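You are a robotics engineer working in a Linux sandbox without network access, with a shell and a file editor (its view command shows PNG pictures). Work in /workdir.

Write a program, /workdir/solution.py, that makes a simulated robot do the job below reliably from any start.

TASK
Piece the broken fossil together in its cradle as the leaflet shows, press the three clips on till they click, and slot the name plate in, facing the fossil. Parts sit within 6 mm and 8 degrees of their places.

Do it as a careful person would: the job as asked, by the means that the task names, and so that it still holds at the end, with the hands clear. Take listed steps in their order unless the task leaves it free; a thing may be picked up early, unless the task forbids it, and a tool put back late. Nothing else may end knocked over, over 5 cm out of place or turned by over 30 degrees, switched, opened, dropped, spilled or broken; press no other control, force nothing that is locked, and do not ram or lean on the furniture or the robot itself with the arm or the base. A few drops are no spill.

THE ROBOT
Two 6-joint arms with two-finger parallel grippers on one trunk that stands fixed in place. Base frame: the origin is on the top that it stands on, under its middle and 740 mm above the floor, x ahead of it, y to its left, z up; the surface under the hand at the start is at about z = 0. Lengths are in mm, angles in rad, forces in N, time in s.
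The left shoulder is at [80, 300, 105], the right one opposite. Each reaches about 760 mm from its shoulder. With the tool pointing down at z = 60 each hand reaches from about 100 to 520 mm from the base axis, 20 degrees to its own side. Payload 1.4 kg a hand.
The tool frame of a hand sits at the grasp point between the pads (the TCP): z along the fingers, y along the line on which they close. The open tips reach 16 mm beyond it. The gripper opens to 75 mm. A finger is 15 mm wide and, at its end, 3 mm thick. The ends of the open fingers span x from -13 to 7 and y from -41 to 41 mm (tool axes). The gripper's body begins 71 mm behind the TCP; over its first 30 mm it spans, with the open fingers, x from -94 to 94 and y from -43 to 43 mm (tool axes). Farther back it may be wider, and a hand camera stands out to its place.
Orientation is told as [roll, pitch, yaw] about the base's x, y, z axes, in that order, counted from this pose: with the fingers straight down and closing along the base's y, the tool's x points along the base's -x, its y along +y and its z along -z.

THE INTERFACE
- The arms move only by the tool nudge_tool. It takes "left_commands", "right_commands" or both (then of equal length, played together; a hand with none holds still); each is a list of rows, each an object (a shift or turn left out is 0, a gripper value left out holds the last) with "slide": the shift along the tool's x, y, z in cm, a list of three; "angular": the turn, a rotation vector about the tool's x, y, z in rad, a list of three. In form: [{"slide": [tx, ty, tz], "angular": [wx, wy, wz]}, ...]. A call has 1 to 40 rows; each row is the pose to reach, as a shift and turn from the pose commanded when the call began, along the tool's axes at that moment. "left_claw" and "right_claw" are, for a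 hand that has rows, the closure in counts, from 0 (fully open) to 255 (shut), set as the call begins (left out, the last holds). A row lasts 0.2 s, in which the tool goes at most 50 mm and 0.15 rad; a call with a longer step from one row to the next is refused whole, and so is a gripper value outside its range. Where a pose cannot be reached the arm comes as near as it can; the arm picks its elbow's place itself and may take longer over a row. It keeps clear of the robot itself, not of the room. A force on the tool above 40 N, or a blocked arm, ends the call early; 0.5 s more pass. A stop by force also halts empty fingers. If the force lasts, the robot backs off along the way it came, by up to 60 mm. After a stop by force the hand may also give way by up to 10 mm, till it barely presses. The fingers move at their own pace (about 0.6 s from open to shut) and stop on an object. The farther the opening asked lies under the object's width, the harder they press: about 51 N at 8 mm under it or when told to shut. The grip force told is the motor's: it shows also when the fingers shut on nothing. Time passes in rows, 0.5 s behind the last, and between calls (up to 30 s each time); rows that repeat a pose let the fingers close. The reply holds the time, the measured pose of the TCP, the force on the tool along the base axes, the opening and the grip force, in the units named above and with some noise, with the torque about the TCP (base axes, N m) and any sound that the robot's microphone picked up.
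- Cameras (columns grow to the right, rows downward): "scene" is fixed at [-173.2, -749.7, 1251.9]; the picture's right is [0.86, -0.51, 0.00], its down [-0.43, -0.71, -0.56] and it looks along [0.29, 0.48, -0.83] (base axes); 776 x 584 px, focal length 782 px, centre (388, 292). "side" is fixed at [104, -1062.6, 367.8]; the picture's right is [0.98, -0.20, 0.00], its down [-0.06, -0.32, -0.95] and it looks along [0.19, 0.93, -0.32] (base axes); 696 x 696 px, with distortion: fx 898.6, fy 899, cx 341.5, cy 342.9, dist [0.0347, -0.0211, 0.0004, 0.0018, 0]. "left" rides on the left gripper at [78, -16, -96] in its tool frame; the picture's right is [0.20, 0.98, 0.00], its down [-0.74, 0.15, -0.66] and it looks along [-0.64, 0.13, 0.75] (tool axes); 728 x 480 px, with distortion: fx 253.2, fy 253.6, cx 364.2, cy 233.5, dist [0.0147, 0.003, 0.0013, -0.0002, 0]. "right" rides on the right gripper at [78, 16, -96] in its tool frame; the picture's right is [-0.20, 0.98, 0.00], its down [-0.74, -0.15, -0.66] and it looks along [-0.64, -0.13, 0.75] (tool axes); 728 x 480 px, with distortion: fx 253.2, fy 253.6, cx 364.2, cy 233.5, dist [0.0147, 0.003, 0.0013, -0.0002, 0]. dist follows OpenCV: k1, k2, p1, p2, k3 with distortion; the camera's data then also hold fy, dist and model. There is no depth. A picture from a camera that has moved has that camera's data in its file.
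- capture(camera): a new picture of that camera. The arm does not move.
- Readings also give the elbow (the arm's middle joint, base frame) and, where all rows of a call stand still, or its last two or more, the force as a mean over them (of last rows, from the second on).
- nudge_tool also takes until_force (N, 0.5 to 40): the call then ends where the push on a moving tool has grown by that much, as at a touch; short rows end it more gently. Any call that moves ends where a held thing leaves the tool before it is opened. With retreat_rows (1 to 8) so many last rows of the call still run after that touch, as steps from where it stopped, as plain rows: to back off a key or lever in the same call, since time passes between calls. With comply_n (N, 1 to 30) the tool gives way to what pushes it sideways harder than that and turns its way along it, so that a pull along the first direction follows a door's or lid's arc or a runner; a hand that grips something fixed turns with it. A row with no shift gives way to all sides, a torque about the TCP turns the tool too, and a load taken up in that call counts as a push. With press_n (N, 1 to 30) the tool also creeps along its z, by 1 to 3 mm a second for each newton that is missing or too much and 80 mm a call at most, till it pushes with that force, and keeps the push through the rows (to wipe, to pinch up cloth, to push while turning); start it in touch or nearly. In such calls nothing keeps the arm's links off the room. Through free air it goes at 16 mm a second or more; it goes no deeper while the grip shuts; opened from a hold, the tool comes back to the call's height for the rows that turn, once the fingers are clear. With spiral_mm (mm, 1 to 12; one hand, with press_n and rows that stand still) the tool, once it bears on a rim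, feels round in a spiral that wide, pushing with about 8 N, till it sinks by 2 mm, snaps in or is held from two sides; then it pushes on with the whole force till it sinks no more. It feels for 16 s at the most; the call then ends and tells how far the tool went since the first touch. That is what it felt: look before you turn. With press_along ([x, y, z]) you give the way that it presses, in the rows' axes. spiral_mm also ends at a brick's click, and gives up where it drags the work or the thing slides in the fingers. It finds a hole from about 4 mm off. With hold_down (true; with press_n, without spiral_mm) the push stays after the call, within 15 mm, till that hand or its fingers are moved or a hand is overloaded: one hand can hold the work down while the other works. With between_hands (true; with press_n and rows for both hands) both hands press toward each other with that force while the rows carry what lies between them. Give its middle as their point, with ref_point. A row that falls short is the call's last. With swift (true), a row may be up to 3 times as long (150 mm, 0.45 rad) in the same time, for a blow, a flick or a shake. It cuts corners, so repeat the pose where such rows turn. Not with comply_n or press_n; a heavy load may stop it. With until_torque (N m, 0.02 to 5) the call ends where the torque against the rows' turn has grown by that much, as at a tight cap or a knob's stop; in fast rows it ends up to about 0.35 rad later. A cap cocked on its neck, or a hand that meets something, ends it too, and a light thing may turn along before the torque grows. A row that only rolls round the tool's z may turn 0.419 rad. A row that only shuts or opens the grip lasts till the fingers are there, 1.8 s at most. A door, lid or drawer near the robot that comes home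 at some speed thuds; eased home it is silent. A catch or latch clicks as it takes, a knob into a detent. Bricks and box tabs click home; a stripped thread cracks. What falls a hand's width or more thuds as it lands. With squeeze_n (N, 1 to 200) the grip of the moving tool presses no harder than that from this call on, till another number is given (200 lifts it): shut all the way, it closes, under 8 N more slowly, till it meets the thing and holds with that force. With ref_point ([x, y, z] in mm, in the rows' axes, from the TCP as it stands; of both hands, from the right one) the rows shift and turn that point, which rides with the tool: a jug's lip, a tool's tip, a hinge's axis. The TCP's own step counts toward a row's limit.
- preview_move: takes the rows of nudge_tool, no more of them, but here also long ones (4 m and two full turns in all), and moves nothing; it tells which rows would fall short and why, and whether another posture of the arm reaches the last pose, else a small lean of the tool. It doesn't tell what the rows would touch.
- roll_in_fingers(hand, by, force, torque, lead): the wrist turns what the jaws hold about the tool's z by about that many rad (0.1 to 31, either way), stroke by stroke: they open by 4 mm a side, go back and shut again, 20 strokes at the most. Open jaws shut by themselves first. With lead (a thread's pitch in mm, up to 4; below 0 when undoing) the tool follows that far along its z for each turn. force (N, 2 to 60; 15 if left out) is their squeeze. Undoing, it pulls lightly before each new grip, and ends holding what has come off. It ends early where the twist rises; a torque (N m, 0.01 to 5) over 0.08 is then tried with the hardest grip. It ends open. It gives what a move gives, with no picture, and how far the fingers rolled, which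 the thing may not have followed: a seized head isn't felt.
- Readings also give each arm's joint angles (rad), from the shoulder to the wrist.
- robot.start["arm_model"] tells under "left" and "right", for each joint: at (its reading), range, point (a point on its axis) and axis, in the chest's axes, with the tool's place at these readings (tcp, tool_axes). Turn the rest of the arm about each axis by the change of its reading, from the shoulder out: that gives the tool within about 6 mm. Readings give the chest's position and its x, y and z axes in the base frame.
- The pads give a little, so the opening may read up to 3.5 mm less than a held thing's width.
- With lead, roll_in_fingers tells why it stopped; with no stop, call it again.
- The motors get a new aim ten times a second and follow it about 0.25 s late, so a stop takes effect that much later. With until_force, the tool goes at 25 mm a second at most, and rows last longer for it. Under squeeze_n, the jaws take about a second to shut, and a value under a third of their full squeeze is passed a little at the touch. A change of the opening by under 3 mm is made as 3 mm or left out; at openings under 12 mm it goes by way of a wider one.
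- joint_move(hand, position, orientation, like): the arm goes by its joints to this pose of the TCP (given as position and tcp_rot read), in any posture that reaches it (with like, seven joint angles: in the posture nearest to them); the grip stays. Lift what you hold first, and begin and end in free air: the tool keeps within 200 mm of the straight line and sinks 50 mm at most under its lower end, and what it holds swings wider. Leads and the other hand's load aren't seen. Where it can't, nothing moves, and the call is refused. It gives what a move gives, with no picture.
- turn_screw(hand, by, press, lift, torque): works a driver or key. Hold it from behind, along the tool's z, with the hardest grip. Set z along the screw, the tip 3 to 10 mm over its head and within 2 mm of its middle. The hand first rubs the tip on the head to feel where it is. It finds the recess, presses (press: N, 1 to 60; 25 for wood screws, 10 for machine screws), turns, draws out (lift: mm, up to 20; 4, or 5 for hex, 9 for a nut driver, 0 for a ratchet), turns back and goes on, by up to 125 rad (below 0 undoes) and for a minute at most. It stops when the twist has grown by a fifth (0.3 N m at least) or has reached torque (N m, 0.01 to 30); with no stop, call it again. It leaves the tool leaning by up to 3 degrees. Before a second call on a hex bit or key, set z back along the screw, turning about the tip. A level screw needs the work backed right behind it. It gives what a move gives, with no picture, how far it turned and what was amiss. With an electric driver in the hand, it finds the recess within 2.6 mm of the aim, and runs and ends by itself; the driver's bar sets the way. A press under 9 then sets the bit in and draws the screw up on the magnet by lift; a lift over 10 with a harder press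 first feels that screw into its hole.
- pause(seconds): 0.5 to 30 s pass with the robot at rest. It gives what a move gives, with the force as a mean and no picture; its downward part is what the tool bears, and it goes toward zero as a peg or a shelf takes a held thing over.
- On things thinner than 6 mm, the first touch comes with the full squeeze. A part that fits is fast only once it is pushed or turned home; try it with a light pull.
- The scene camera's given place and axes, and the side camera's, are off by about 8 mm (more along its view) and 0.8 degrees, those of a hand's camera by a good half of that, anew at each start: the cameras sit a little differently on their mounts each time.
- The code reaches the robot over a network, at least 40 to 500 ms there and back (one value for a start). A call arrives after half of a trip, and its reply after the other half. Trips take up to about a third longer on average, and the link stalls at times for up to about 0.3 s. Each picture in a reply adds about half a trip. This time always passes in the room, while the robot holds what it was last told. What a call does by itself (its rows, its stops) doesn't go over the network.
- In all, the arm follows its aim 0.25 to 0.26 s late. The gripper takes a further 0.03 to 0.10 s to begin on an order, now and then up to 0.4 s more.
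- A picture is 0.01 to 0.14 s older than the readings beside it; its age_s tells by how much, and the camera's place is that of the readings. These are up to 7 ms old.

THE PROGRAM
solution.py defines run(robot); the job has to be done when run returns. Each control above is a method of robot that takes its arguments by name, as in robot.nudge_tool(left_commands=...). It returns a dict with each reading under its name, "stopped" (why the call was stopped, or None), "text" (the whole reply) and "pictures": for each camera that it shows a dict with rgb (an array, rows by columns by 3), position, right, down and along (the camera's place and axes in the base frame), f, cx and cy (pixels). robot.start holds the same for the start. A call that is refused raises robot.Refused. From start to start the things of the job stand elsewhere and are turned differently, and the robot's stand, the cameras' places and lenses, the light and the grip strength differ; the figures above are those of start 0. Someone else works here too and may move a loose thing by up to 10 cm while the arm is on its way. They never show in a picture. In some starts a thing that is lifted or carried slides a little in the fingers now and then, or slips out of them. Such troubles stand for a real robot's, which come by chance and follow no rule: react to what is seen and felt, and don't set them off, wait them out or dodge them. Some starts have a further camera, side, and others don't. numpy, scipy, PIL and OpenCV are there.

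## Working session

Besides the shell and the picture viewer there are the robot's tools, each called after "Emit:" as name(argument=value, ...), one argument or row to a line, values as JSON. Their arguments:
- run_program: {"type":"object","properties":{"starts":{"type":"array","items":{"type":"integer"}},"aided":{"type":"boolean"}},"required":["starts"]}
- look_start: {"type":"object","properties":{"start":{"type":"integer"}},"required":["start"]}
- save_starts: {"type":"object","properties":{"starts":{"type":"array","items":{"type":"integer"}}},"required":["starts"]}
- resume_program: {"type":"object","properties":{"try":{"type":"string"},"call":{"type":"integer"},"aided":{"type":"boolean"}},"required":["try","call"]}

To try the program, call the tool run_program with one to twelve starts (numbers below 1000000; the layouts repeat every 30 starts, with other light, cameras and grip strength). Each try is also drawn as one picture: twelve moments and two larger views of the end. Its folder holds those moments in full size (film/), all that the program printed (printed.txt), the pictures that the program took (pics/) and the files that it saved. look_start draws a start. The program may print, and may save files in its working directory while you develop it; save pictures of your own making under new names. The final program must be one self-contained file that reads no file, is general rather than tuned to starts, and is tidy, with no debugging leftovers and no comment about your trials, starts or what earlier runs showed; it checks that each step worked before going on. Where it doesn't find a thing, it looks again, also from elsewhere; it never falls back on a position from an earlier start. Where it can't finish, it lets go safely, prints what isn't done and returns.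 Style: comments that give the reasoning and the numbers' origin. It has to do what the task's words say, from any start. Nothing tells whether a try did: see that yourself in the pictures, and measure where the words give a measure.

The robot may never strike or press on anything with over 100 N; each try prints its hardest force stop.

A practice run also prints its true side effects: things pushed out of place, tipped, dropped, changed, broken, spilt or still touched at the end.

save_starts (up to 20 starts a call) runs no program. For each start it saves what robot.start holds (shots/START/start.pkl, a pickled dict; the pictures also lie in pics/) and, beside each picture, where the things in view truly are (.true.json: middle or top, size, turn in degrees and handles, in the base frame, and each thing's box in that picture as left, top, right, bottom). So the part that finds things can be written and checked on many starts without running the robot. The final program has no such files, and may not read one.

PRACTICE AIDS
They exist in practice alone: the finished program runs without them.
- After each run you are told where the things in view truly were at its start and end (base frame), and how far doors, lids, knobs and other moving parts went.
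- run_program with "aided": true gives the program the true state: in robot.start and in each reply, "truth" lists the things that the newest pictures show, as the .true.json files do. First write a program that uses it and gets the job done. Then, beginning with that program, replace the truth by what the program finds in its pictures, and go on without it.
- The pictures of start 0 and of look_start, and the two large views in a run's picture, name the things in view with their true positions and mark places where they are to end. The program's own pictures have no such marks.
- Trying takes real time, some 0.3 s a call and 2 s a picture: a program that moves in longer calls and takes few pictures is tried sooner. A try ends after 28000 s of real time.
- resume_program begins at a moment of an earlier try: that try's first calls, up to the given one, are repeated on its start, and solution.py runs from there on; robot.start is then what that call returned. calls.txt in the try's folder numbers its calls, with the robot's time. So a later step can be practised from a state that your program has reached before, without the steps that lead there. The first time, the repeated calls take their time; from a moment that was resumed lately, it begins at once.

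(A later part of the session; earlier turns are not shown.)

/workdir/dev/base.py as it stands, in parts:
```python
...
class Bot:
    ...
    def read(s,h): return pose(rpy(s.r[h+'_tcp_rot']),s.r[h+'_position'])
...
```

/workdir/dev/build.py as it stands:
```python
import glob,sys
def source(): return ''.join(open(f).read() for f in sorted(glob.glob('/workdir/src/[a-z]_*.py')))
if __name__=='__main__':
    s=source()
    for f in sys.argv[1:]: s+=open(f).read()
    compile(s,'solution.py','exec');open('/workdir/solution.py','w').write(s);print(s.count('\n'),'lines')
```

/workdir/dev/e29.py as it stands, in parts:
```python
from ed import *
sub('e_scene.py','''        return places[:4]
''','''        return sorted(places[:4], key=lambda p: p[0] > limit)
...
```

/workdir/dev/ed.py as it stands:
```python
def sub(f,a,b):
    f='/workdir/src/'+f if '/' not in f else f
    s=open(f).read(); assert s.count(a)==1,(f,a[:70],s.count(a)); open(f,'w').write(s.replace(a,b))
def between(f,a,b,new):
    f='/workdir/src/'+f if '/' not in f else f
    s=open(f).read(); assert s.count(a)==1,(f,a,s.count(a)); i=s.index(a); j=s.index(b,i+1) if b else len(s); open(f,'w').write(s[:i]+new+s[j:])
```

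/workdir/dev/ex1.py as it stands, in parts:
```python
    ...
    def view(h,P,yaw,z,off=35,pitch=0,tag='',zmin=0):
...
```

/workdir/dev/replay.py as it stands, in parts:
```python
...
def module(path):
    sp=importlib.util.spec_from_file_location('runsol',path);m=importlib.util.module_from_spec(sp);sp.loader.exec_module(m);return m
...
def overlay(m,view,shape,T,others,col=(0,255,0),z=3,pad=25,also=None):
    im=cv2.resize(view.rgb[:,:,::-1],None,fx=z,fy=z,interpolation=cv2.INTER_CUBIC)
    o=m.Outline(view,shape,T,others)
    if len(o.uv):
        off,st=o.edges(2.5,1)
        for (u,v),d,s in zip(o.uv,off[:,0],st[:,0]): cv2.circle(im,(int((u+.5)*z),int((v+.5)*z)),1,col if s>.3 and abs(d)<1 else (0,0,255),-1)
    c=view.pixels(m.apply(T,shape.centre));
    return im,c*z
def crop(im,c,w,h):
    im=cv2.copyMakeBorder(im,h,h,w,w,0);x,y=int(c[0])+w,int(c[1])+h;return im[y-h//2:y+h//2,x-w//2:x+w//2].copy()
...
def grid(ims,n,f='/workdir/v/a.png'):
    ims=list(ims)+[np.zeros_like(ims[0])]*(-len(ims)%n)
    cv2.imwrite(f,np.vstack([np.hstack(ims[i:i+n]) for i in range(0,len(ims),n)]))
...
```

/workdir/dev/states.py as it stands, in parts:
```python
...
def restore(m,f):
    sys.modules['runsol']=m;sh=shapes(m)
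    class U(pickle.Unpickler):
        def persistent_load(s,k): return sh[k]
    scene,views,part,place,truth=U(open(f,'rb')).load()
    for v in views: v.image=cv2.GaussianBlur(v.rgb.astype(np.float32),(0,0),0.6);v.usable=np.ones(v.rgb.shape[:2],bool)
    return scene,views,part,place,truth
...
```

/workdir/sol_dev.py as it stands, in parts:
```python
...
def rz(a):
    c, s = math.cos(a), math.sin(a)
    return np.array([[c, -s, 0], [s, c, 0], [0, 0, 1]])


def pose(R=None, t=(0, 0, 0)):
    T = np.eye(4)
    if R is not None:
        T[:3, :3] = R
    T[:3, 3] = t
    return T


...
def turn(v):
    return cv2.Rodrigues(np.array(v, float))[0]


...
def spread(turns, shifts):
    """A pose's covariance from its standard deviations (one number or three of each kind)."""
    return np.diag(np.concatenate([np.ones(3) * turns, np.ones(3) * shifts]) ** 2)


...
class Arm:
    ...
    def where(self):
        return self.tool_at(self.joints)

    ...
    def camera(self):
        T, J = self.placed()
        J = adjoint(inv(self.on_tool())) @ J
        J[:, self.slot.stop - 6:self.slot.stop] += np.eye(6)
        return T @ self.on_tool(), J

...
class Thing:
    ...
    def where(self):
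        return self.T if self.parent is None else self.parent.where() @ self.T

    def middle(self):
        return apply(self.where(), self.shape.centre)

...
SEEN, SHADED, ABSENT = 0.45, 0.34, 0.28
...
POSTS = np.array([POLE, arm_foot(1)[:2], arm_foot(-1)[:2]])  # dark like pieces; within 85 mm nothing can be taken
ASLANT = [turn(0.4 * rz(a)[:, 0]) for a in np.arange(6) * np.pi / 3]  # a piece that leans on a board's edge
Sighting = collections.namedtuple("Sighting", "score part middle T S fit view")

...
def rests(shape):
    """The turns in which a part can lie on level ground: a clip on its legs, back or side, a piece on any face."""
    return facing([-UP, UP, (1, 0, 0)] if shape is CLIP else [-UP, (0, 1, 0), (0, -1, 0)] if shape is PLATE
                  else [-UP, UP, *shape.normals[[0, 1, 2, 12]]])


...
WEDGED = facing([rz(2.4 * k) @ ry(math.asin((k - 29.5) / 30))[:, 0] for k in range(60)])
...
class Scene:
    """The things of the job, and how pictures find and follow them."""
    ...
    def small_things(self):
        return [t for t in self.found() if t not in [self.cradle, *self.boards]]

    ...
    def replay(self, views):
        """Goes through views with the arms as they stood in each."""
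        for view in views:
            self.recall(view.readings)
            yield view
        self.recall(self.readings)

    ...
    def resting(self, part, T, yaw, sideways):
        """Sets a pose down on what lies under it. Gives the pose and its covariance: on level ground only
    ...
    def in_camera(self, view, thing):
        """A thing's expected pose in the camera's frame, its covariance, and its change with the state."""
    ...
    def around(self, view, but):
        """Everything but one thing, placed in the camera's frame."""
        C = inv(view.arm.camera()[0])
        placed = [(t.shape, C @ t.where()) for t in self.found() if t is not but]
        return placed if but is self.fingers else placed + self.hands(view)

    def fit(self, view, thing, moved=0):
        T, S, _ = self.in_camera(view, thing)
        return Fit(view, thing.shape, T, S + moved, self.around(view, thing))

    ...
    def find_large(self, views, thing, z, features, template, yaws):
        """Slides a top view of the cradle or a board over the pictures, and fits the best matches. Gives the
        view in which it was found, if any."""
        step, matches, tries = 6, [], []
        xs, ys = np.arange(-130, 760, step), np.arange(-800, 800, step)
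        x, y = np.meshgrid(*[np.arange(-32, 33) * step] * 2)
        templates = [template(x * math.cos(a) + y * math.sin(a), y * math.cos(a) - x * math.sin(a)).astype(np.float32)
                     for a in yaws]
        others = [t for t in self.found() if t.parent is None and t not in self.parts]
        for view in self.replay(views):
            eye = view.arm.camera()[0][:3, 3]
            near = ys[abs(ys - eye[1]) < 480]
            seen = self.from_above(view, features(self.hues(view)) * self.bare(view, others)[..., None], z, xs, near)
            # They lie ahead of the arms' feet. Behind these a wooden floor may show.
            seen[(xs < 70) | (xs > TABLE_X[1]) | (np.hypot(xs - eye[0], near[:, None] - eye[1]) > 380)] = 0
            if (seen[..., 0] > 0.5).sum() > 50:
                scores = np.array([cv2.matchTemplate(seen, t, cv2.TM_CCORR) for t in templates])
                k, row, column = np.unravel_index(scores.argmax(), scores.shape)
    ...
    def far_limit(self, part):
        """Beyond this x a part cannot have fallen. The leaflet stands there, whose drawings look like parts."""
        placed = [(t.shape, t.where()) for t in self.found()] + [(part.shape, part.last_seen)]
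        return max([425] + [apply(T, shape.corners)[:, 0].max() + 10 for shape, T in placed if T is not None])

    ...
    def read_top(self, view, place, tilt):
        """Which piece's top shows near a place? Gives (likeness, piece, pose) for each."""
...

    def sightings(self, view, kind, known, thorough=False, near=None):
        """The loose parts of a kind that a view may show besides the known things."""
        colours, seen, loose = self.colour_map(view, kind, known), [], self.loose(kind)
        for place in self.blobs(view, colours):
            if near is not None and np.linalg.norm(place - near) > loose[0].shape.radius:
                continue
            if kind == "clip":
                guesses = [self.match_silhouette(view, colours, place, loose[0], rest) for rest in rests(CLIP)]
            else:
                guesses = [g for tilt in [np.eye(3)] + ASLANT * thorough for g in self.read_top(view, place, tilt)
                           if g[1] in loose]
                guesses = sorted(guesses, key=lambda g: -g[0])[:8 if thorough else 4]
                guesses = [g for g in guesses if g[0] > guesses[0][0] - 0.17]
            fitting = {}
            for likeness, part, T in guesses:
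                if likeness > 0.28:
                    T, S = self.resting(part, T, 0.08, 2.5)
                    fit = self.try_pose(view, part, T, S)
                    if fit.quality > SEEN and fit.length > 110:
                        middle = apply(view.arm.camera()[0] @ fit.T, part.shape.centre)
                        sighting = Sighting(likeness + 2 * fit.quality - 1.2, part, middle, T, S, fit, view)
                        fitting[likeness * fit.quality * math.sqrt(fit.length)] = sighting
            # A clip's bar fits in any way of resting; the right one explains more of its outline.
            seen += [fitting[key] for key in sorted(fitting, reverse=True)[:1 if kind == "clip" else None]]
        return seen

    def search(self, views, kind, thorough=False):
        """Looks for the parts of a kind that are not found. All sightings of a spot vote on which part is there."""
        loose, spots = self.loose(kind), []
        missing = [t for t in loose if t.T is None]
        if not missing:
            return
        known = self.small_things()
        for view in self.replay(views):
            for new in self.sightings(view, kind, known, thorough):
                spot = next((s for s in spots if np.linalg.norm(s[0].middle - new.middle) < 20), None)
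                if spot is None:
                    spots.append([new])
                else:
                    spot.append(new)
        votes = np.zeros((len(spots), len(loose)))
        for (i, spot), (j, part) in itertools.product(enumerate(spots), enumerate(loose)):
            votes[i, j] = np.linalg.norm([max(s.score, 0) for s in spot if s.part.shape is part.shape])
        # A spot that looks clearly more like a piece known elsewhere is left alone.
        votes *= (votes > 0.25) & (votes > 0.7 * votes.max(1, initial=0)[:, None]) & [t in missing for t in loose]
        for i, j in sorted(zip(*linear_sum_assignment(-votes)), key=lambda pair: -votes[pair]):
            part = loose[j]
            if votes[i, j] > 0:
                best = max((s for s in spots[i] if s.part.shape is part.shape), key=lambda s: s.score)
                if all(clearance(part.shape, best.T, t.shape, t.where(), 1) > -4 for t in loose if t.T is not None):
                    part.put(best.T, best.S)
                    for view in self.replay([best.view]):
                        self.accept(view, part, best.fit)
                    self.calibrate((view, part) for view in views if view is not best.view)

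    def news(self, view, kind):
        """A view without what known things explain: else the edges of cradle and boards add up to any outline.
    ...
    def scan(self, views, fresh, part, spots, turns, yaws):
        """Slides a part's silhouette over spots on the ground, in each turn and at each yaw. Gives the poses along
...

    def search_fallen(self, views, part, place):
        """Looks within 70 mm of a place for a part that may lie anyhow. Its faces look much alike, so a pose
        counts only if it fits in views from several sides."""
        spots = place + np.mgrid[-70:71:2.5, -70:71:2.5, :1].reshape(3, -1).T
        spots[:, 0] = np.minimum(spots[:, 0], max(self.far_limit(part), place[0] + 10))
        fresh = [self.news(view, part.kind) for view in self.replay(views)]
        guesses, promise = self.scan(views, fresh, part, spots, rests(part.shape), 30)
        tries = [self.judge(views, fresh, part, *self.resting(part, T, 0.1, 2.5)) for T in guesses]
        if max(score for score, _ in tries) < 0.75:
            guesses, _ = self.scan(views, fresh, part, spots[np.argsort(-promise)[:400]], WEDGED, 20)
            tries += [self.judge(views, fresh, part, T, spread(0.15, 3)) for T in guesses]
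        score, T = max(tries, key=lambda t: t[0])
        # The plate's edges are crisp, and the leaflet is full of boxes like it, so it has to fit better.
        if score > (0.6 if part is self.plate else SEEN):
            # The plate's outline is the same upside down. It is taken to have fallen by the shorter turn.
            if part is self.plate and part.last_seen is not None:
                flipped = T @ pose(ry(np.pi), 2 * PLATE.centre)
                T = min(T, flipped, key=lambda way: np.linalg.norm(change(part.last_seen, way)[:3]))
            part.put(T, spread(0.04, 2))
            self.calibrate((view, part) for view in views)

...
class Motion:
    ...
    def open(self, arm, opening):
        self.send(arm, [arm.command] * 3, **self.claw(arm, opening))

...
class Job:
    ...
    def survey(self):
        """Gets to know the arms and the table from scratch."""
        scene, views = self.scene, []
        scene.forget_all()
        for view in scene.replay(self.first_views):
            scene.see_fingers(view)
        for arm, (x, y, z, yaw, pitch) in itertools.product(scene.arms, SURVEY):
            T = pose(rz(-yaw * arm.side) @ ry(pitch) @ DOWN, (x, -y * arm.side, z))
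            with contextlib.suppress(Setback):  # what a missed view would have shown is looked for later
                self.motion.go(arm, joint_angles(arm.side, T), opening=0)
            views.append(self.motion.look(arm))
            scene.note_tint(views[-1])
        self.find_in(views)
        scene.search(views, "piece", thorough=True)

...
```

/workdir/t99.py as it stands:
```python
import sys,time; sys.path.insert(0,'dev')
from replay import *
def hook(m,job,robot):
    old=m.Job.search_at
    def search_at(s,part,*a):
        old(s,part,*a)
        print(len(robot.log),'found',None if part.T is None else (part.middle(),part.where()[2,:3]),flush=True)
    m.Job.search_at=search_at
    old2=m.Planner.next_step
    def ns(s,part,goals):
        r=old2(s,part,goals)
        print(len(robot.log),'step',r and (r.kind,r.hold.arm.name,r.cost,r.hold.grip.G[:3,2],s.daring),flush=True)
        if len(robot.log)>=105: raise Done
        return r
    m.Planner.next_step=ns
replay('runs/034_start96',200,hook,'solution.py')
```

```bash
cd /workdir && grep -n "LEVEL\|STEEP" src/*.py; cd dev && cat > e30.py <<'E'
from ed import *
sub('e_scene.py','''ASLANT = [turn(0.4 * rz(a)[:, 0]) for a in np.arange(6) * np.pi / 3]  # a piece that leans on a board's edge
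''','''# The tilts at which a piece's top is looked for: also with one side on a board's edge, or leaning against a rim.
LEVEL = [np.eye(3)]
ASLANT = LEVEL + [turn(0.4 * rz(a)[:, 0]) for a in np.arange(6) * np.pi / 3]
STEEP = ASLANT + [turn(0.75 * rz(a)[:, 0]) for a in np.arange(10) * np.pi / 5]
''')
sub('e_scene.py','def sightings(self, view, kind, known, thorough=False, near=None):','def sightings(self, view, kind, known, tilts=LEVEL, near=None):')
sub('e_scene.py','''                guesses = [g for tilt in [np.eye(3)] + ASLANT * thorough for g in self.read_top(view, place, tilt)
                           if g[1] in loose]
                guesses = sorted(guesses, key=lambda g: -g[0])[:8 if thorough else 4]
''','''                guesses = [g for tilt in tilts for g in self.read_top(view, place, tilt) if g[1] in loose]
                guesses = sorted(guesses, key=lambda g: -g[0])[:4 if tilts is LEVEL else 8]
''')
sub('e_scene.py','def search(self, views, kind, thorough=False):','def search(self, views, kind, tilts=LEVEL):')
sub('e_scene.py','self.sightings(view, kind, known, thorough)','self.sightings(view, kind, known, tilts)')
s=open('/workdir/src/h_job.py').read().replace('"piece", thorough=True)','"piece", ASLANT)'); open('/workdir/src/h_job.py','w').write(s)
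sub('e_scene.py','''    def search_fallen(self, views, part, place):
''','''    def leaning(self, views, part, place):
        """The pose of a piece near a place whose top still shows, if any. The lines there tell more than
        its outline does: a top scores 0.7 or more, any other face 0.5 at most."""
        known = self.small_things()
        seen = [(s.score, view.arm.camera()[0] @ s.fit.T) for view in self.replay(views * (part.kind == "piece"))
                for s in self.sightings(view, "piece", known, STEEP)
                if s.part is part and s.score > 0.65 and abs(s.middle - place)[:2].max() < 70]
        return max(seen, key=lambda s: s[0])[1] if seen else None

    def search_fallen(self, views, part, place):
''')
sub('e_scene.py','''        spots = place + np.mgrid[-70:71:2.5, -70:71:2.5, :1].reshape(3, -1).T
        spots[:, 0] = np.minimum(spots[:, 0], max(self.far_limit(part), place[0] + 10))
        fresh = [self.news(view, part.kind) for view in self.replay(views)]
        guesses, promise = self.scan(views, fresh, part, spots, rests(part.shape), 30)
        tries = [self.judge(views, fresh, part, *self.resting(part, T, 0.1, 2.5)) for T in guesses]
        if max(score for score, _ in tries) < 0.75:
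            guesses, _ = self.scan(views, fresh, part, spots[np.argsort(-promise)[:400]], WEDGED, 20)
            tries += [self.judge(views, fresh, part, T, spread(0.15, 3)) for T in guesses]
        score, T = max(tries, key=lambda t: t[0])
''','''        fresh = [self.news(view, part.kind) for view in self.replay(views)]
        T = self.leaning(views, part, place) if part.kind == "piece" else None
        score, T = (0, None) if T is None else self.judge(views, fresh, part, T, spread(0.05, 5))
        if score <= SEEN:
            score, T = self.best_outline(views, fresh, part, place)
''')
sub('e_scene.py','self.replay(views * (part.kind == "piece"))','self.replay(views)')
sub('e_scene.py','''    def leaning(self, views, part, place):
''','''    def best_outline(self, views, fresh, part, place):
        """The pose near a place in which a part's outline fits best, after its score."""
        spots = place + np.mgrid[-70:71:2.5, -70:71:2.5, :1].reshape(3, -1).T
        spots[:, 0] = np.minimum(spots[:, 0], max(self.far_limit(part), place[0] + 10))
        guesses, promise = self.scan(views, fresh, part, spots, rests(part.shape), 30)
        tries = [self.judge(views, fresh, part, *self.resting(part, T, 0.1, 2.5)) for T in guesses]
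        if max(score for score, _ in tries) < 0.75:
            guesses, _ = self.scan(views, fresh, part, spots[np.argsort(-promise)[:400]], WEDGED, 20)
            tries += [self.judge(views, fresh, part, T, spread(0.15, 3)) for T in guesses]
        return max(tries, key=lambda t: t[0])

    def leaning(self, views, part, place):
''')
E
python e30.py && cd .. && python dev/build.py dev/trace.py dev/rec.py && cp solution.py sol_dev.py && cat > t104.py <<'E'
import sys,glob,pickle,time
sys.path[:0]=['/workdir/dev','/workdir']
from states import *
m=module('sol_dev.py')
for f in ['states/020_start14_393.pkl','states/020_start14_460.pkl','states/018_start40_504.pkl']:
    sc,views,part,place,truth=restore(m,f)
    tr=[t for t in truth if t['name']=='fossil piece' and t['tilt']>20]
    old=m.Scene.judge; log=[]
    def judge(s,*a): r=old(s,*a); log.append(r[0]); return r
    m.Scene.judge=judge; t0=time.process_time()
    sc.search_fallen(views,part,place); m.Scene.judge=old
    print(f,len(log),'%.2f'%max(log),part.middle(),'tilt %.0f'%np.degrees(np.arccos(part.where()[2,2])),'truth',tr[0]['centre'],tr[0]['tilt'],'cpu %d'%(time.process_time()-t0),flush=True)
E
export OMP_NUM_THREADS=1 OPENBLAS_NUM_THREADS=1; python dev/build.py dev/trace.py dev/fartest.py dev/rec.py; (python t104.py > t104.out 2>&1 & python t99.py > t99.out 2>&1; wait); cat t104.out t99.out
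```

```text
2450 lines
2479 lines
states/020_start14_393.pkl 1 0.68 [334.97   7.04  21.36] tilt 38 truth [346.0, 1.0, 20.0] 37 cpu 6
states/020_start14_460.pkl 1 0.69 [335.15   5.03  22.64] tilt 38 truth [346.0, 1.0, 20.0] 37 cpu 6
states/018_start40_504.pkl 42 0.85 [394.04 123.82  20.91] tilt 90 truth [395.0, 122.0, 21.0] 90 cpu 21
34 step ('home', 'left', np.float64(0.8707457032528659), array([ 0.,  0., -1.]), 0)
53 found None
89 found (array([458.17, 379.42,  10.43]), array([-0., -0.,  1.]))
89 step ('home', 'left', np.float64(0.8591834010816605), array([ 0.,  0., -1.]), 0)
97 found (array([458.9 , 379.65,  10.84]), array([0.05, 0.06, 1.  ]))
97 step ('home', 'left', np.float64(1.421360952375001), array([ 0.15,  0.  , -0.99]), 0)
105 found (array([455.06, 377.15,  16.3 ]), array([-0.62,  0.02,  0.78]))
105 step ('down', 'left', np.float64(6.320463267948965), array([ 0.8 ,  0.  , -0.61]), 0)
```

```bash
cd /workdir && cat > t105.py <<'E'
import sys,glob,pickle,time
sys.path[:0]=['/workdir/dev','/workdir']
from states import *
m=module('sol_dev.py')
sc,views,part,place,truth=restore(m,'states/020_start14_393.pkl')
sc.search_fallen(views,part,place)
print([t for t in truth if t['name']=='fossil piece' and t['tilt']>20][0])
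P=np.array([t['centre'] for t in truth if t['name']=='fossil piece'])
for p in sc.pieces:
    if p.T is not None:
        d=np.linalg.norm(P-p.middle(),axis=1); print(p.name[:7],p.middle(),P[d.argmin()]-p.middle())
ims=[]
for view in sc.replay(views):
    im,c=overlay(m,view,part.shape,sc.in_camera(view,part)[0],sc.around(view,part),z=4); ims.append(crop(im,c,400,360))
grid(ims,3)
E
python t105.py
```

```text
{'name': 'fossil piece', 'centre': [346.0, 1.0, 20.0], 'size': [38.0, 26.0, 22.0], 'yaw': 152.0, 'tilt': 37, 'foot_top_z': [-2.0, 41.0]}
piece 9 [334.97   7.04  21.36] [11.03 -6.04 -1.36]
piece 8 [347.43 -89.61  36.56] [11.57 -5.39  0.44]
piece 7 [ 333.53 -116.98   36.59] [10.47 -6.02  0.41]
piece 6 [ 317.3  -148.74   36.62] [10.7  -5.26  0.38]
piece 5 [ 305.59 -170.19   36.64] [10.41 -6.81  0.36]
piece 4 [ 290.27 -200.55   36.66] [10.73 -7.45  0.34]
piece 3 [ 275.33 -228.1    36.69] [ 9.67 -6.9   0.31]
piece 2 [ 262.43 -253.85   36.71] [11.57 -6.15  0.29]
piece 1 [ 248.91 -279.65   36.73] [10.09 -7.35  0.27]
```

View /workdir/v/a.png

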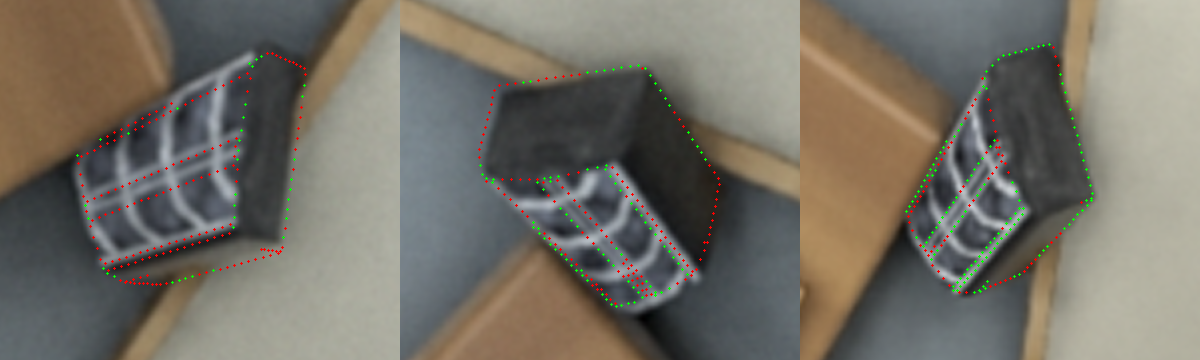

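```bash
cd /workdir && cat > t106.py <<'E'
import sys,glob,pickle,time
sys.path[:0]=['/workdir/dev','/workdir']
from states import *
m=module('sol_dev.py'); n={'clip':0,'plate':0}
NAME={'clip':'bridge clip','plate':'name plate'}
for f in sorted(glob.glob('states/*.pkl')):
    sc,views,part,place,truth=restore(m,f)
    if part.kind=='piece' or n[part.kind]>=3: continue
    n[part.kind]+=1
    sc.search_fallen(views,part,place)
    print(f,part.kind,place.round(),None if part.T is None else part.middle().round(),sorted({tuple(t['centre']) for t in truth if t['name']==NAME[part.kind] and t['tilt']>20}),flush=True)
E
timeout 560 python t106.py; python dev/build.py; awk 'length>120' solution.py | wc -l; python -m pyflakes solution.py 2>&1 | head; sed -n '/def best_outline/,/def confirm/p' solution.py
```

```text
states/018_start39_348.pkl clip [ 304. -542.   10.] None [(94.0, -539.0, 6.0)]
states/019_start48_510.pkl plate [ 331. -136.   10.] [ 382. -165.   23.] []
states/019_start52_574.pkl plate [335. -88.  10.] [ 322. -145.   25.] []
states/019_start53_487.pkl plate [ 373. -164.   10.] [ 411. -198.    3.] [(418.0, -199.0, 2.0)]
states/019_start55_412.pkl clip [306. -56.  10.] [294. -48.  44.] [(297.0, -45.0, 45.0)]
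states/019_start55_422.pkl clip [300. -48.  10.] [294. -48.  45.] [(297.0, -45.0, 45.0)]
2351 lines
0
python3.13: No module named pyflakes
    def best_outline(self, views, fresh, part, place):
        """The pose near a place in which a part's outline fits best, after its score."""
        spots = place + np.mgrid[-70:71:2.5, -70:71:2.5, :1].reshape(3, -1).T
        spots[:, 0] = np.minimum(spots[:, 0], max(self.far_limit(part), place[0] + 10))
        guesses, promise = self.scan(views, fresh, part, spots, rests(part.shape), 30)
        tries = [self.judge(views, fresh, part, *self.resting(part, T, 0.1, 2.5)) for T in guesses]
        if max(score for score, _ in tries) < 0.75:
            guesses, _ = self.scan(views, fresh, part, spots[np.argsort(-promise)[:400]], WEDGED, 20)
            tries += [self.judge(views, fresh, part, T, spread(0.15, 3)) for T in guesses]
        return max(tries, key=lambda t: t[0])

    def leaning(self, views, part, place):
        """The pose of a piece near a place whose top still shows, if any. The lines there tell more than
        its outline does: a top scores 0.7 or more, any other face 0.5 at most."""
        known = self.small_things()
        seen = [(s.score, view.arm.camera()[0] @ s.fit.T) for view in self.replay(views)
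                for s in self.sightings(view, "piece", known, STEEP)
                if s.part is part and s.score > 0.65 and abs(s.middle - place)[:2].max() < 70]
        return max(seen, key=lambda s: s[0])[1] if seen else None

    def search_fallen(self, views, part, place):
        """Looks within 70 mm of a place for a part that may lie anyhow. Its faces look much alike, so a pose
        counts only if it fits in views from several sides."""
        fresh = [self.news(view, part.kind) for view in self.replay(views)]
        T = self.leaning(views, part, place) if part.kind == "piece" else None
        score, T = (0, None) if T is None else self.judge(views, fresh, part, T, spread(0.05, 5))
        if score <= SEEN:
            score, T = self.best_outline(views, fresh, part, place)
        # The plate's edges are crisp, and the leaflet is full of boxes like it, so it has to fit better.
        if score > (0.6 if part is self.plate else SEEN):
            # The plate's outline is the same upside down. It is taken to have fallen by the shorter turn.
            if part is self.plate and part.last_seen is not None:
                flipped = T @ pose(ry(np.pi), 2 * PLATE.centre)
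                T = min(T, flipped, key=lambda way: np.linalg.norm(change(part.last_seen, way)[:3]))
            part.put(T, spread(0.04, 2))
            self.calibrate((view, part) for view in views)

    def confirm(self, view, part):
```

```bash
cd /workdir && cat src/a_geometry.py src/g_motion.py
```

```text
"""Mounts the broken fossil in its cradle: nine pieces, three clips and the name plate.

The trough, the studs and the slot leave about 1 mm of play, while the arms' readings are off by
several degrees. So the hand cameras do the measuring: models of the things are fitted to the edges
in their pictures, and one Kalman filter keeps the things' poses together with each arm's errors.
A small planner chooses arm and grip. Where one grip cannot bring a part home, the part is set down
and taken anew, or passed to the other hand.

Lengths are in mm and angles in rad. Poses are 4x4 matrices; a small change of a pose is a 6-vector
(turn, shift) in that pose's own axes.
"""
import collections
import contextlib
import copy
import functools
import itertools
import math

import cv2
import numpy as np
from scipy.linalg import block_diag
from scipy.optimize import linear_sum_assignment

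# ------------------------------------------------------------------------------------- geometry

DOWN = np.diag([-1.0, 1.0, -1.0])  # the tool's axes at roll = pitch = yaw = 0
UP = np.array([0.0, 0.0, 1.0])


def rx(a):
    c, s = math.cos(a), math.sin(a)
    return np.array([[1, 0, 0], [0, c, -s], [0, s, c]])


def ry(a):
    c, s = math.cos(a), math.sin(a)
    return np.array([[c, 0, s], [0, 1, 0], [-s, 0, c]])


def rz(a):
    c, s = math.cos(a), math.sin(a)
    return np.array([[c, -s, 0], [s, c, 0], [0, 0, 1]])


def pose(R=None, t=(0, 0, 0)):
    T = np.eye(4)
    if R is not None:
        T[:3, :3] = R
    T[:3, 3] = t
    return T


def shift(x, y, z):
    return pose(None, (x, y, z))


def inv(T):
    return pose(T[:3, :3].T, -T[:3, :3].T @ T[:3, 3])


def apply(T, points):
    return np.asarray(points, float) @ T[:3, :3].T + T[:3, 3]


def turn(v):
    return cv2.Rodrigues(np.array(v, float))[0]


def turn_vector(R):
    return cv2.Rodrigues(np.ascontiguousarray(R))[0].ravel()


def delta(x):
    return pose(turn(x[:3]), x[3:6])


def change(A, B):
    """The 6-vector x for which A @ delta(x) = B."""
    D = inv(A) @ B
    return np.concatenate([turn_vector(D[:3, :3]), D[:3, 3]])


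def adjoint(T):
    """Carries a small change from the axes of T into those of its parent."""
    x, y, z = T[:3, 3]
    A = np.zeros((6, 6))
    A[:3, :3] = A[3:, 3:] = T[:3, :3]
    A[3:, :3] = np.array([[0, -z, y], [z, 0, -x], [-y, x, 0]]) @ T[:3, :3]
    return A


def unit(v):
    return v / (np.linalg.norm(v, axis=-1, keepdims=True) + 1e-12)


def spread(turns, shifts):
    """A pose's covariance from its standard deviations (one number or three of each kind)."""
    return np.diag(np.concatenate([np.ones(3) * turns, np.ones(3) * shifts]) ** 2)


# ----------------------------------------------------------------------------------- kinematics

# Link sizes and joint ranges are those of robot.start["arm_model"], with the joints counted so that
# all are 0 with the upper arm upright, the forearm level and the fingers down. The elbow's range is
# cut short of its full stretch.
SIDES = {"left": 1, "right": -1}
UPPER_ARM, FOREARM, WRIST = 264.0, np.array([245.0, 0.0, 60.0]), 74.0
WRIST_TO_TCP = np.array([44.0, 0.0, 166.3])
LOWEST = np.array([-2.58, -1.535, -0.95, -3.106, -1.535, -2.059])
HIGHEST = np.array([2.58, 2.059, 1.483, -0.035, 1.535, 2.059])


def spare_travel(a):
    return np.minimum(a - LOWEST, HIGHEST - a).min()


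def arm_foot(side):
    return np.array([60.0, 300.0 * side, 105.0])


def linkage(side, a):
    """The tool's pose, and a point on each joint's axis and that axis, at the joint angles a."""
    foot, R = arm_foot(side), rz(a[0])
    across = R[:, 1]
    shoulder = foot + 20 * R[:, 0]
    elbow = shoulder + UPPER_ARM * (R @ ry(a[1]))[:, 2]
    wrist = elbow + R @ ry(a[1] + a[2]) @ FOREARM
    R = R @ ry(a[1] + a[2] + a[3])
    knuckle = wrist - WRIST * R[:, 2]
    S = R @ rx(a[4]) @ rz(a[5]) @ DOWN
    return (pose(S, knuckle + S @ WRIST_TO_TCP), np.array([foot, shoulder, elbow, wrist, knuckle, knuckle]),
            np.array([UP, across, across, across, R[:, 0], -S[:, 2]]))


def jacobian(T, points, axes):
    """How the tool's pose changes with each joint."""
    return np.hstack([axes @ T[:3, :3], np.cross(axes, T[:3, 3] - points) @ T[:3, :3]]).T


def joint_angles(side, T):
    """The joint angles for a tool pose, elbow up, whatever their ranges. Too far a pose stretches the elbow."""
    w = T[:3, 3] - T[:3, :3] @ WRIST_TO_TCP - arm_foot(side)
    base = math.atan2(w[1], w[0])
    M = rz(-base) @ T[:3, :3] @ DOWN
    pitch = math.atan2(M[0, 2], M[2, 2])
    x, z = math.hypot(w[0], w[1]) - 20 + WRIST * math.sin(pitch), w[2] + WRIST * math.cos(pitch)
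    d = math.hypot(x, z)
    c = (UPPER_ARM ** 2 + d * d - FOREARM @ FOREARM) / (2 * UPPER_ARM * d)
    shoulder = math.atan2(x, z) - math.acos(max(-1, min(1, c)))
    fore = (math.atan2(UPPER_ARM * math.cos(shoulder) - z, x - UPPER_ARM * math.sin(shoulder))
            + math.atan2(FOREARM[2], FOREARM[0]))
    return np.array([base, shoulder, fore - shoulder, pitch - fore, math.asin(max(-1, min(1, -M[1, 2]))),
                     math.atan2(M[1, 0], M[1, 1])])


# Rough masses (kg) of upper arm, forearm, wrist, knuckle and hand, and which of them each joint bears.
BORNE = np.array([1.4, 1.0, 0.45, 0.35, 0.8]) * np.triu(np.ones((6, 5)), -1)


def weight_torques(T, points, axes):
    """The torque (N m) that the arm's own weight puts on each joint."""
    centres = np.vstack([(points[1:4] + points[2:5]) / 2, points[4], apply(T, [-35, 0, -105])])
    lever = BORNE @ centres - BORNE.sum(1)[:, None] * points
    return 9.81e-3 * (lever[:, 0] * axes[:, 1] - lever[:, 1] * axes[:, 0])


# --------------------------------------------------------------------------------------- motion

STIFFNESS = np.array([80.0, 80, 80, 10, 10, 10])  # N m per rad: how hard each joint pulls toward its command
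FRICTION = 0.01  # the most by which a free joint comes to rest off its command
# A fading shake (rad) frees the joints of their friction; with these signs the fingertips hardly move.
SHAKE = np.outer([0.014, -0.012, 0.01, -0.008, 0.006, -0.004, 0.002, 0, 0], [1, 1, -1, 1, -1, 1])
SQUEEZE = {"piece": 30, "clip": 200, "plate": 200}  # N; clips and plate are pushed home by the pads' friction


class Setback(Exception):
    """A step did not work out. The job takes stock and tries again."""


class Motion:
    """Moves the arms in joint space, so that the elbow and the wrist go the way that was planned."""

    def __init__(self, robot, scene, planner):
        self.robot, self.scene, self.planner = robot, scene, planner
        self.parked, self.clicked = set(), False
        self.adrift = set()  # arms whose command is only guessed since a stop

    def send(self, arm, postures, **options):
        base = inv(linkage(arm.side, arm.command)[0])
        rows = [{"slide": (D[:3, 3] / 10).tolist(), "angular": turn_vector(D[:3, :3]).tolist()}
                for D in (base @ linkage(arm.side, a)[0] for a in postures)]
        try:
            reply = self.robot.nudge_tool(**{arm.name + "_commands": rows}, **options)
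        except self.robot.Refused as refusal:
            raise Setback(f"a move was refused ({refusal})") from None
        self.scene.update(reply)
        self.clicked |= any(sound in reply["text"].partition("heard")[2] for sound in ("snap", "click"))
        trouble = reply["stopped"] or "out of reach" in reply["text"] and "the arm fell short"
        arm.command = arm.joints if trouble else postures[-1]
        if trouble:
            self.adrift.add(arm)
        part = self.scene.held(arm)
        # The pads give by up to 3.5 mm; fingers that have closed further hold nothing.
        if part is not None and arm.opening < max(part.grip.width - 7, 0.2):
            part.lose()
            raise Setback(f"the {part.name} slipped out")
        if trouble:
            raise Setback(trouble)

    def move(self, arm, postures, pace=40, shake=False, **options):
        """Goes through the postures by at most `pace` mm a row, and a matching turn (the limits are 50 and 0.15)."""
        path = [arm.command]
        for b in postures:
            a = path[-1]
            fine = [linkage(arm.side, a + (b - a) * s)[0] for s in np.linspace(0, 1, 13)]
            steps = np.array([change(A, B) for A, B in zip(fine, fine[1:])])
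            rate = max(np.linalg.norm(steps[:, 3:], axis=1).max(), 300 * np.linalg.norm(steps[:, :3], axis=1).max())
            path += list(np.linspace(a, b, 2 + int(12 * rate / pace))[1:])
        path = path[1:] + (list(path[-1] + SHAKE) if shake else path[-1:])
        self.parked.discard(arm)
        for first in range(0, len(path), 40):
            self.send(arm, path[first:first + 40], **options)

    def claw(self, arm, opening):
        return {arm.name + "_claw": round(255 * (1 - min(opening, 75) / 75))}

    def open(self, arm, opening):
        self.send(arm, [arm.command] * 3, **self.claw(arm, opening))

    def shut(self, arm, part):
        self.send(arm, [arm.command] * 7, squeeze_n=SQUEEZE[part.kind], **self.claw(arm, 0))

    def settle(self, arm, a, pace=12, **options):
        """An exact move in free air. After the shake the joints rest on their command, and so tell where that
        truly is. Stiff joints may need the move again to come within 1.5 mm."""
        learnt = np.zeros(6)
        for _ in range(3):
            self.move(arm, [a], pace, shake=True, **options)
            arm.command = a + 0.7 * np.clip(arm.joints - a, -2 * FRICTION, 2 * FRICTION)
            learnt += arm.command - a
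            miss = np.linalg.norm(change(arm.tool_at(a), arm.where())[3:])
            if miss < 1.5:
                return
        # A joint that is held back tells nothing of its command, and would overshoot as soon as it comes free.
        if miss > 6:
            arm.command = arm.command - learnt * (abs(arm.joints - a) > 3 * FRICTION)

    def press(self, arm, a, point, force, pace=6):
        """Goes to a posture and on by as much as makes the soft joints push on a point with a force (a vector)."""
        _, points, axes = linkage(arm.side, a)
        torques = (axes * np.cross(point - points, force)).sum(1) / 1000
        self.move(arm, [np.clip(a + torques / STIFFNESS, LOWEST, HIGHEST)], pace)

    def rise(self, arm):
        """Straight up to the carrying height."""
        T = arm.where()
        height = self.planner.carrying_height() + 2 - self.planner.lowest(arm, T)
        if height > 3:
            postures = [raised(arm, T, h, 0) or raised(arm, T, h, 0.4) for h in np.minimum((12, 30, height), height)]
            self.move(arm, [p[0] for p in postures if p], 15)

    def travel(self, arm, goal, far=0, opening=None):
        self.rise(arm)
        far = max(far, self.planner.far_edge(arm.where()[:3, 3]))
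        self.move(arm, self.planner.route(arm, goal, far), **({} if opening is None else self.claw(arm, opening)))
        if arm in self.adrift:  # in free air the joints tell where it is
            self.adrift.remove(arm)
            arm.command = arm.joints

    def park(self, arm):
        """Beside its own foot, out of the other arm's way."""
        if arm not in self.parked:
            self.travel(arm, joint_angles(arm.side, pose(DOWN, (200, 345 * arm.side, 150))))
            self.parked.add(arm)

    def go(self, arm, goal, far=0, opening=None):
        """Travels with the other arm parked."""
        self.park(next(a for a in self.scene.arms if a is not arm))
        self.travel(arm, goal, far, opening)

    def look(self, arm):
        return View(arm, self.robot.capture(camera=arm.name)["pictures"][arm.name], self.scene.readings)
```

```bash
cd /workdir/dev && cat > e31.py <<'E'
from ed import *
between('e_scene.py','    def leaning(self, views, part, place):','''        if score <= SEEN:
''','''    def best_top(self, views, fresh, piece, place):
        """The same for a piece that leans with its top in view. The lines there tell more than its outline does:
        as a sighting, a top scores 0.7 or more and any other face 0.5 at most."""
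        known = self.small_things()
        seen = [(s.score, view.arm.camera()[0] @ s.fit.T) for view in self.replay(views)
                for s in self.sightings(view, "piece", known, STEEP)
                if s.part is piece and s.score > 0.65 and abs(s.middle - place)[:2].max() < 70]
        if not seen:
            return 0, None
        return self.judge(views, fresh, piece, max(seen, key=lambda s: s[0])[1], spread(0.05, 5))

    def search_fallen(self, views, part, place):
        """Looks within 70 mm of a place for a part that may lie anyhow. Its faces look much alike, so a pose
        counts only if it fits in views from several sides."""
        fresh = [self.news(view, part.kind) for view in self.replay(views)]
        score, T = self.best_top(views, fresh, part, place) if part.kind == "piece" else (0, None)
''')
sub('e_scene.py','''"""The pose near a place in which a part's outline fits best, after its score."""''','''"""How well a part's outline fits at best near a place, and in which pose."""''')
E
cat ed.py; python e31.py; cd ..; sed -n '/def best_outline/,/def confirm/p' src/e_scene.py
```

```text
def sub(f,a,b):
    f='/workdir/src/'+f if '/' not in f else f
    s=open(f).read(); assert s.count(a)==1,(f,a[:70],s.count(a)); open(f,'w').write(s.replace(a,b))
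def between(f,a,b,new):
    f='/workdir/src/'+f if '/' not in f else f
    s=open(f).read(); assert s.count(a)==1,(f,a,s.count(a)); i=s.index(a); j=s.index(b,i+1) if b else len(s); open(f,'w').write(s[:i]+new+s[j:])
    def best_outline(self, views, fresh, part, place):
        """How well a part's outline fits at best near a place, and in which pose."""
        spots = place + np.mgrid[-70:71:2.5, -70:71:2.5, :1].reshape(3, -1).T
        spots[:, 0] = np.minimum(spots[:, 0], max(self.far_limit(part), place[0] + 10))
        guesses, promise = self.scan(views, fresh, part, spots, rests(part.shape), 30)
        tries = [self.judge(views, fresh, part, *self.resting(part, T, 0.1, 2.5)) for T in guesses]
        if max(score for score, _ in tries) < 0.75:
            guesses, _ = self.scan(views, fresh, part, spots[np.argsort(-promise)[:400]], WEDGED, 20)
            tries += [self.judge(views, fresh, part, T, spread(0.15, 3)) for T in guesses]
        return max(tries, key=lambda t: t[0])

    def best_top(self, views, fresh, piece, place):
        """The same for a piece that leans with its top in view. The lines there tell more than its outline does:
        as a sighting, a top scores 0.7 or more and any other face 0.5 at most."""
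        known = self.small_things()
        seen = [(s.score, view.arm.camera()[0] @ s.fit.T) for view in self.replay(views)
                for s in self.sightings(view, "piece", known, STEEP)
                if s.part is piece and s.score > 0.65 and abs(s.middle - place)[:2].max() < 70]
        if not seen:
            return 0, None
        return self.judge(views, fresh, piece, max(seen, key=lambda s: s[0])[1], spread(0.05, 5))

    def search_fallen(self, views, part, place):
        """Looks within 70 mm of a place for a part that may lie anyhow. Its faces look much alike, so a pose
        counts only if it fits in views from several sides."""
        fresh = [self.news(view, part.kind) for view in self.replay(views)]
        score, T = self.best_top(views, fresh, part, place) if part.kind == "piece" else (0, None)
        if score <= SEEN:
            score, T = self.best_outline(views, fresh, part, place)
        # The plate's edges are crisp, and the leaflet is full of boxes like it, so it has to fit better.
        if score > (0.6 if part is self.plate else SEEN):
            # The plate's outline is the same upside down. It is taken to have fallen by the shorter turn.
            if part is self.plate and part.last_seen is not None:
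                flipped = T @ pose(ry(np.pi), 2 * PLATE.centre)
                T = min(T, flipped, key=lambda way: np.linalg.norm(change(part.last_seen, way)[:3]))
            part.put(T, spread(0.04, 2))
            self.calibrate((view, part) for view in views)

    def confirm(self, view, part):
```

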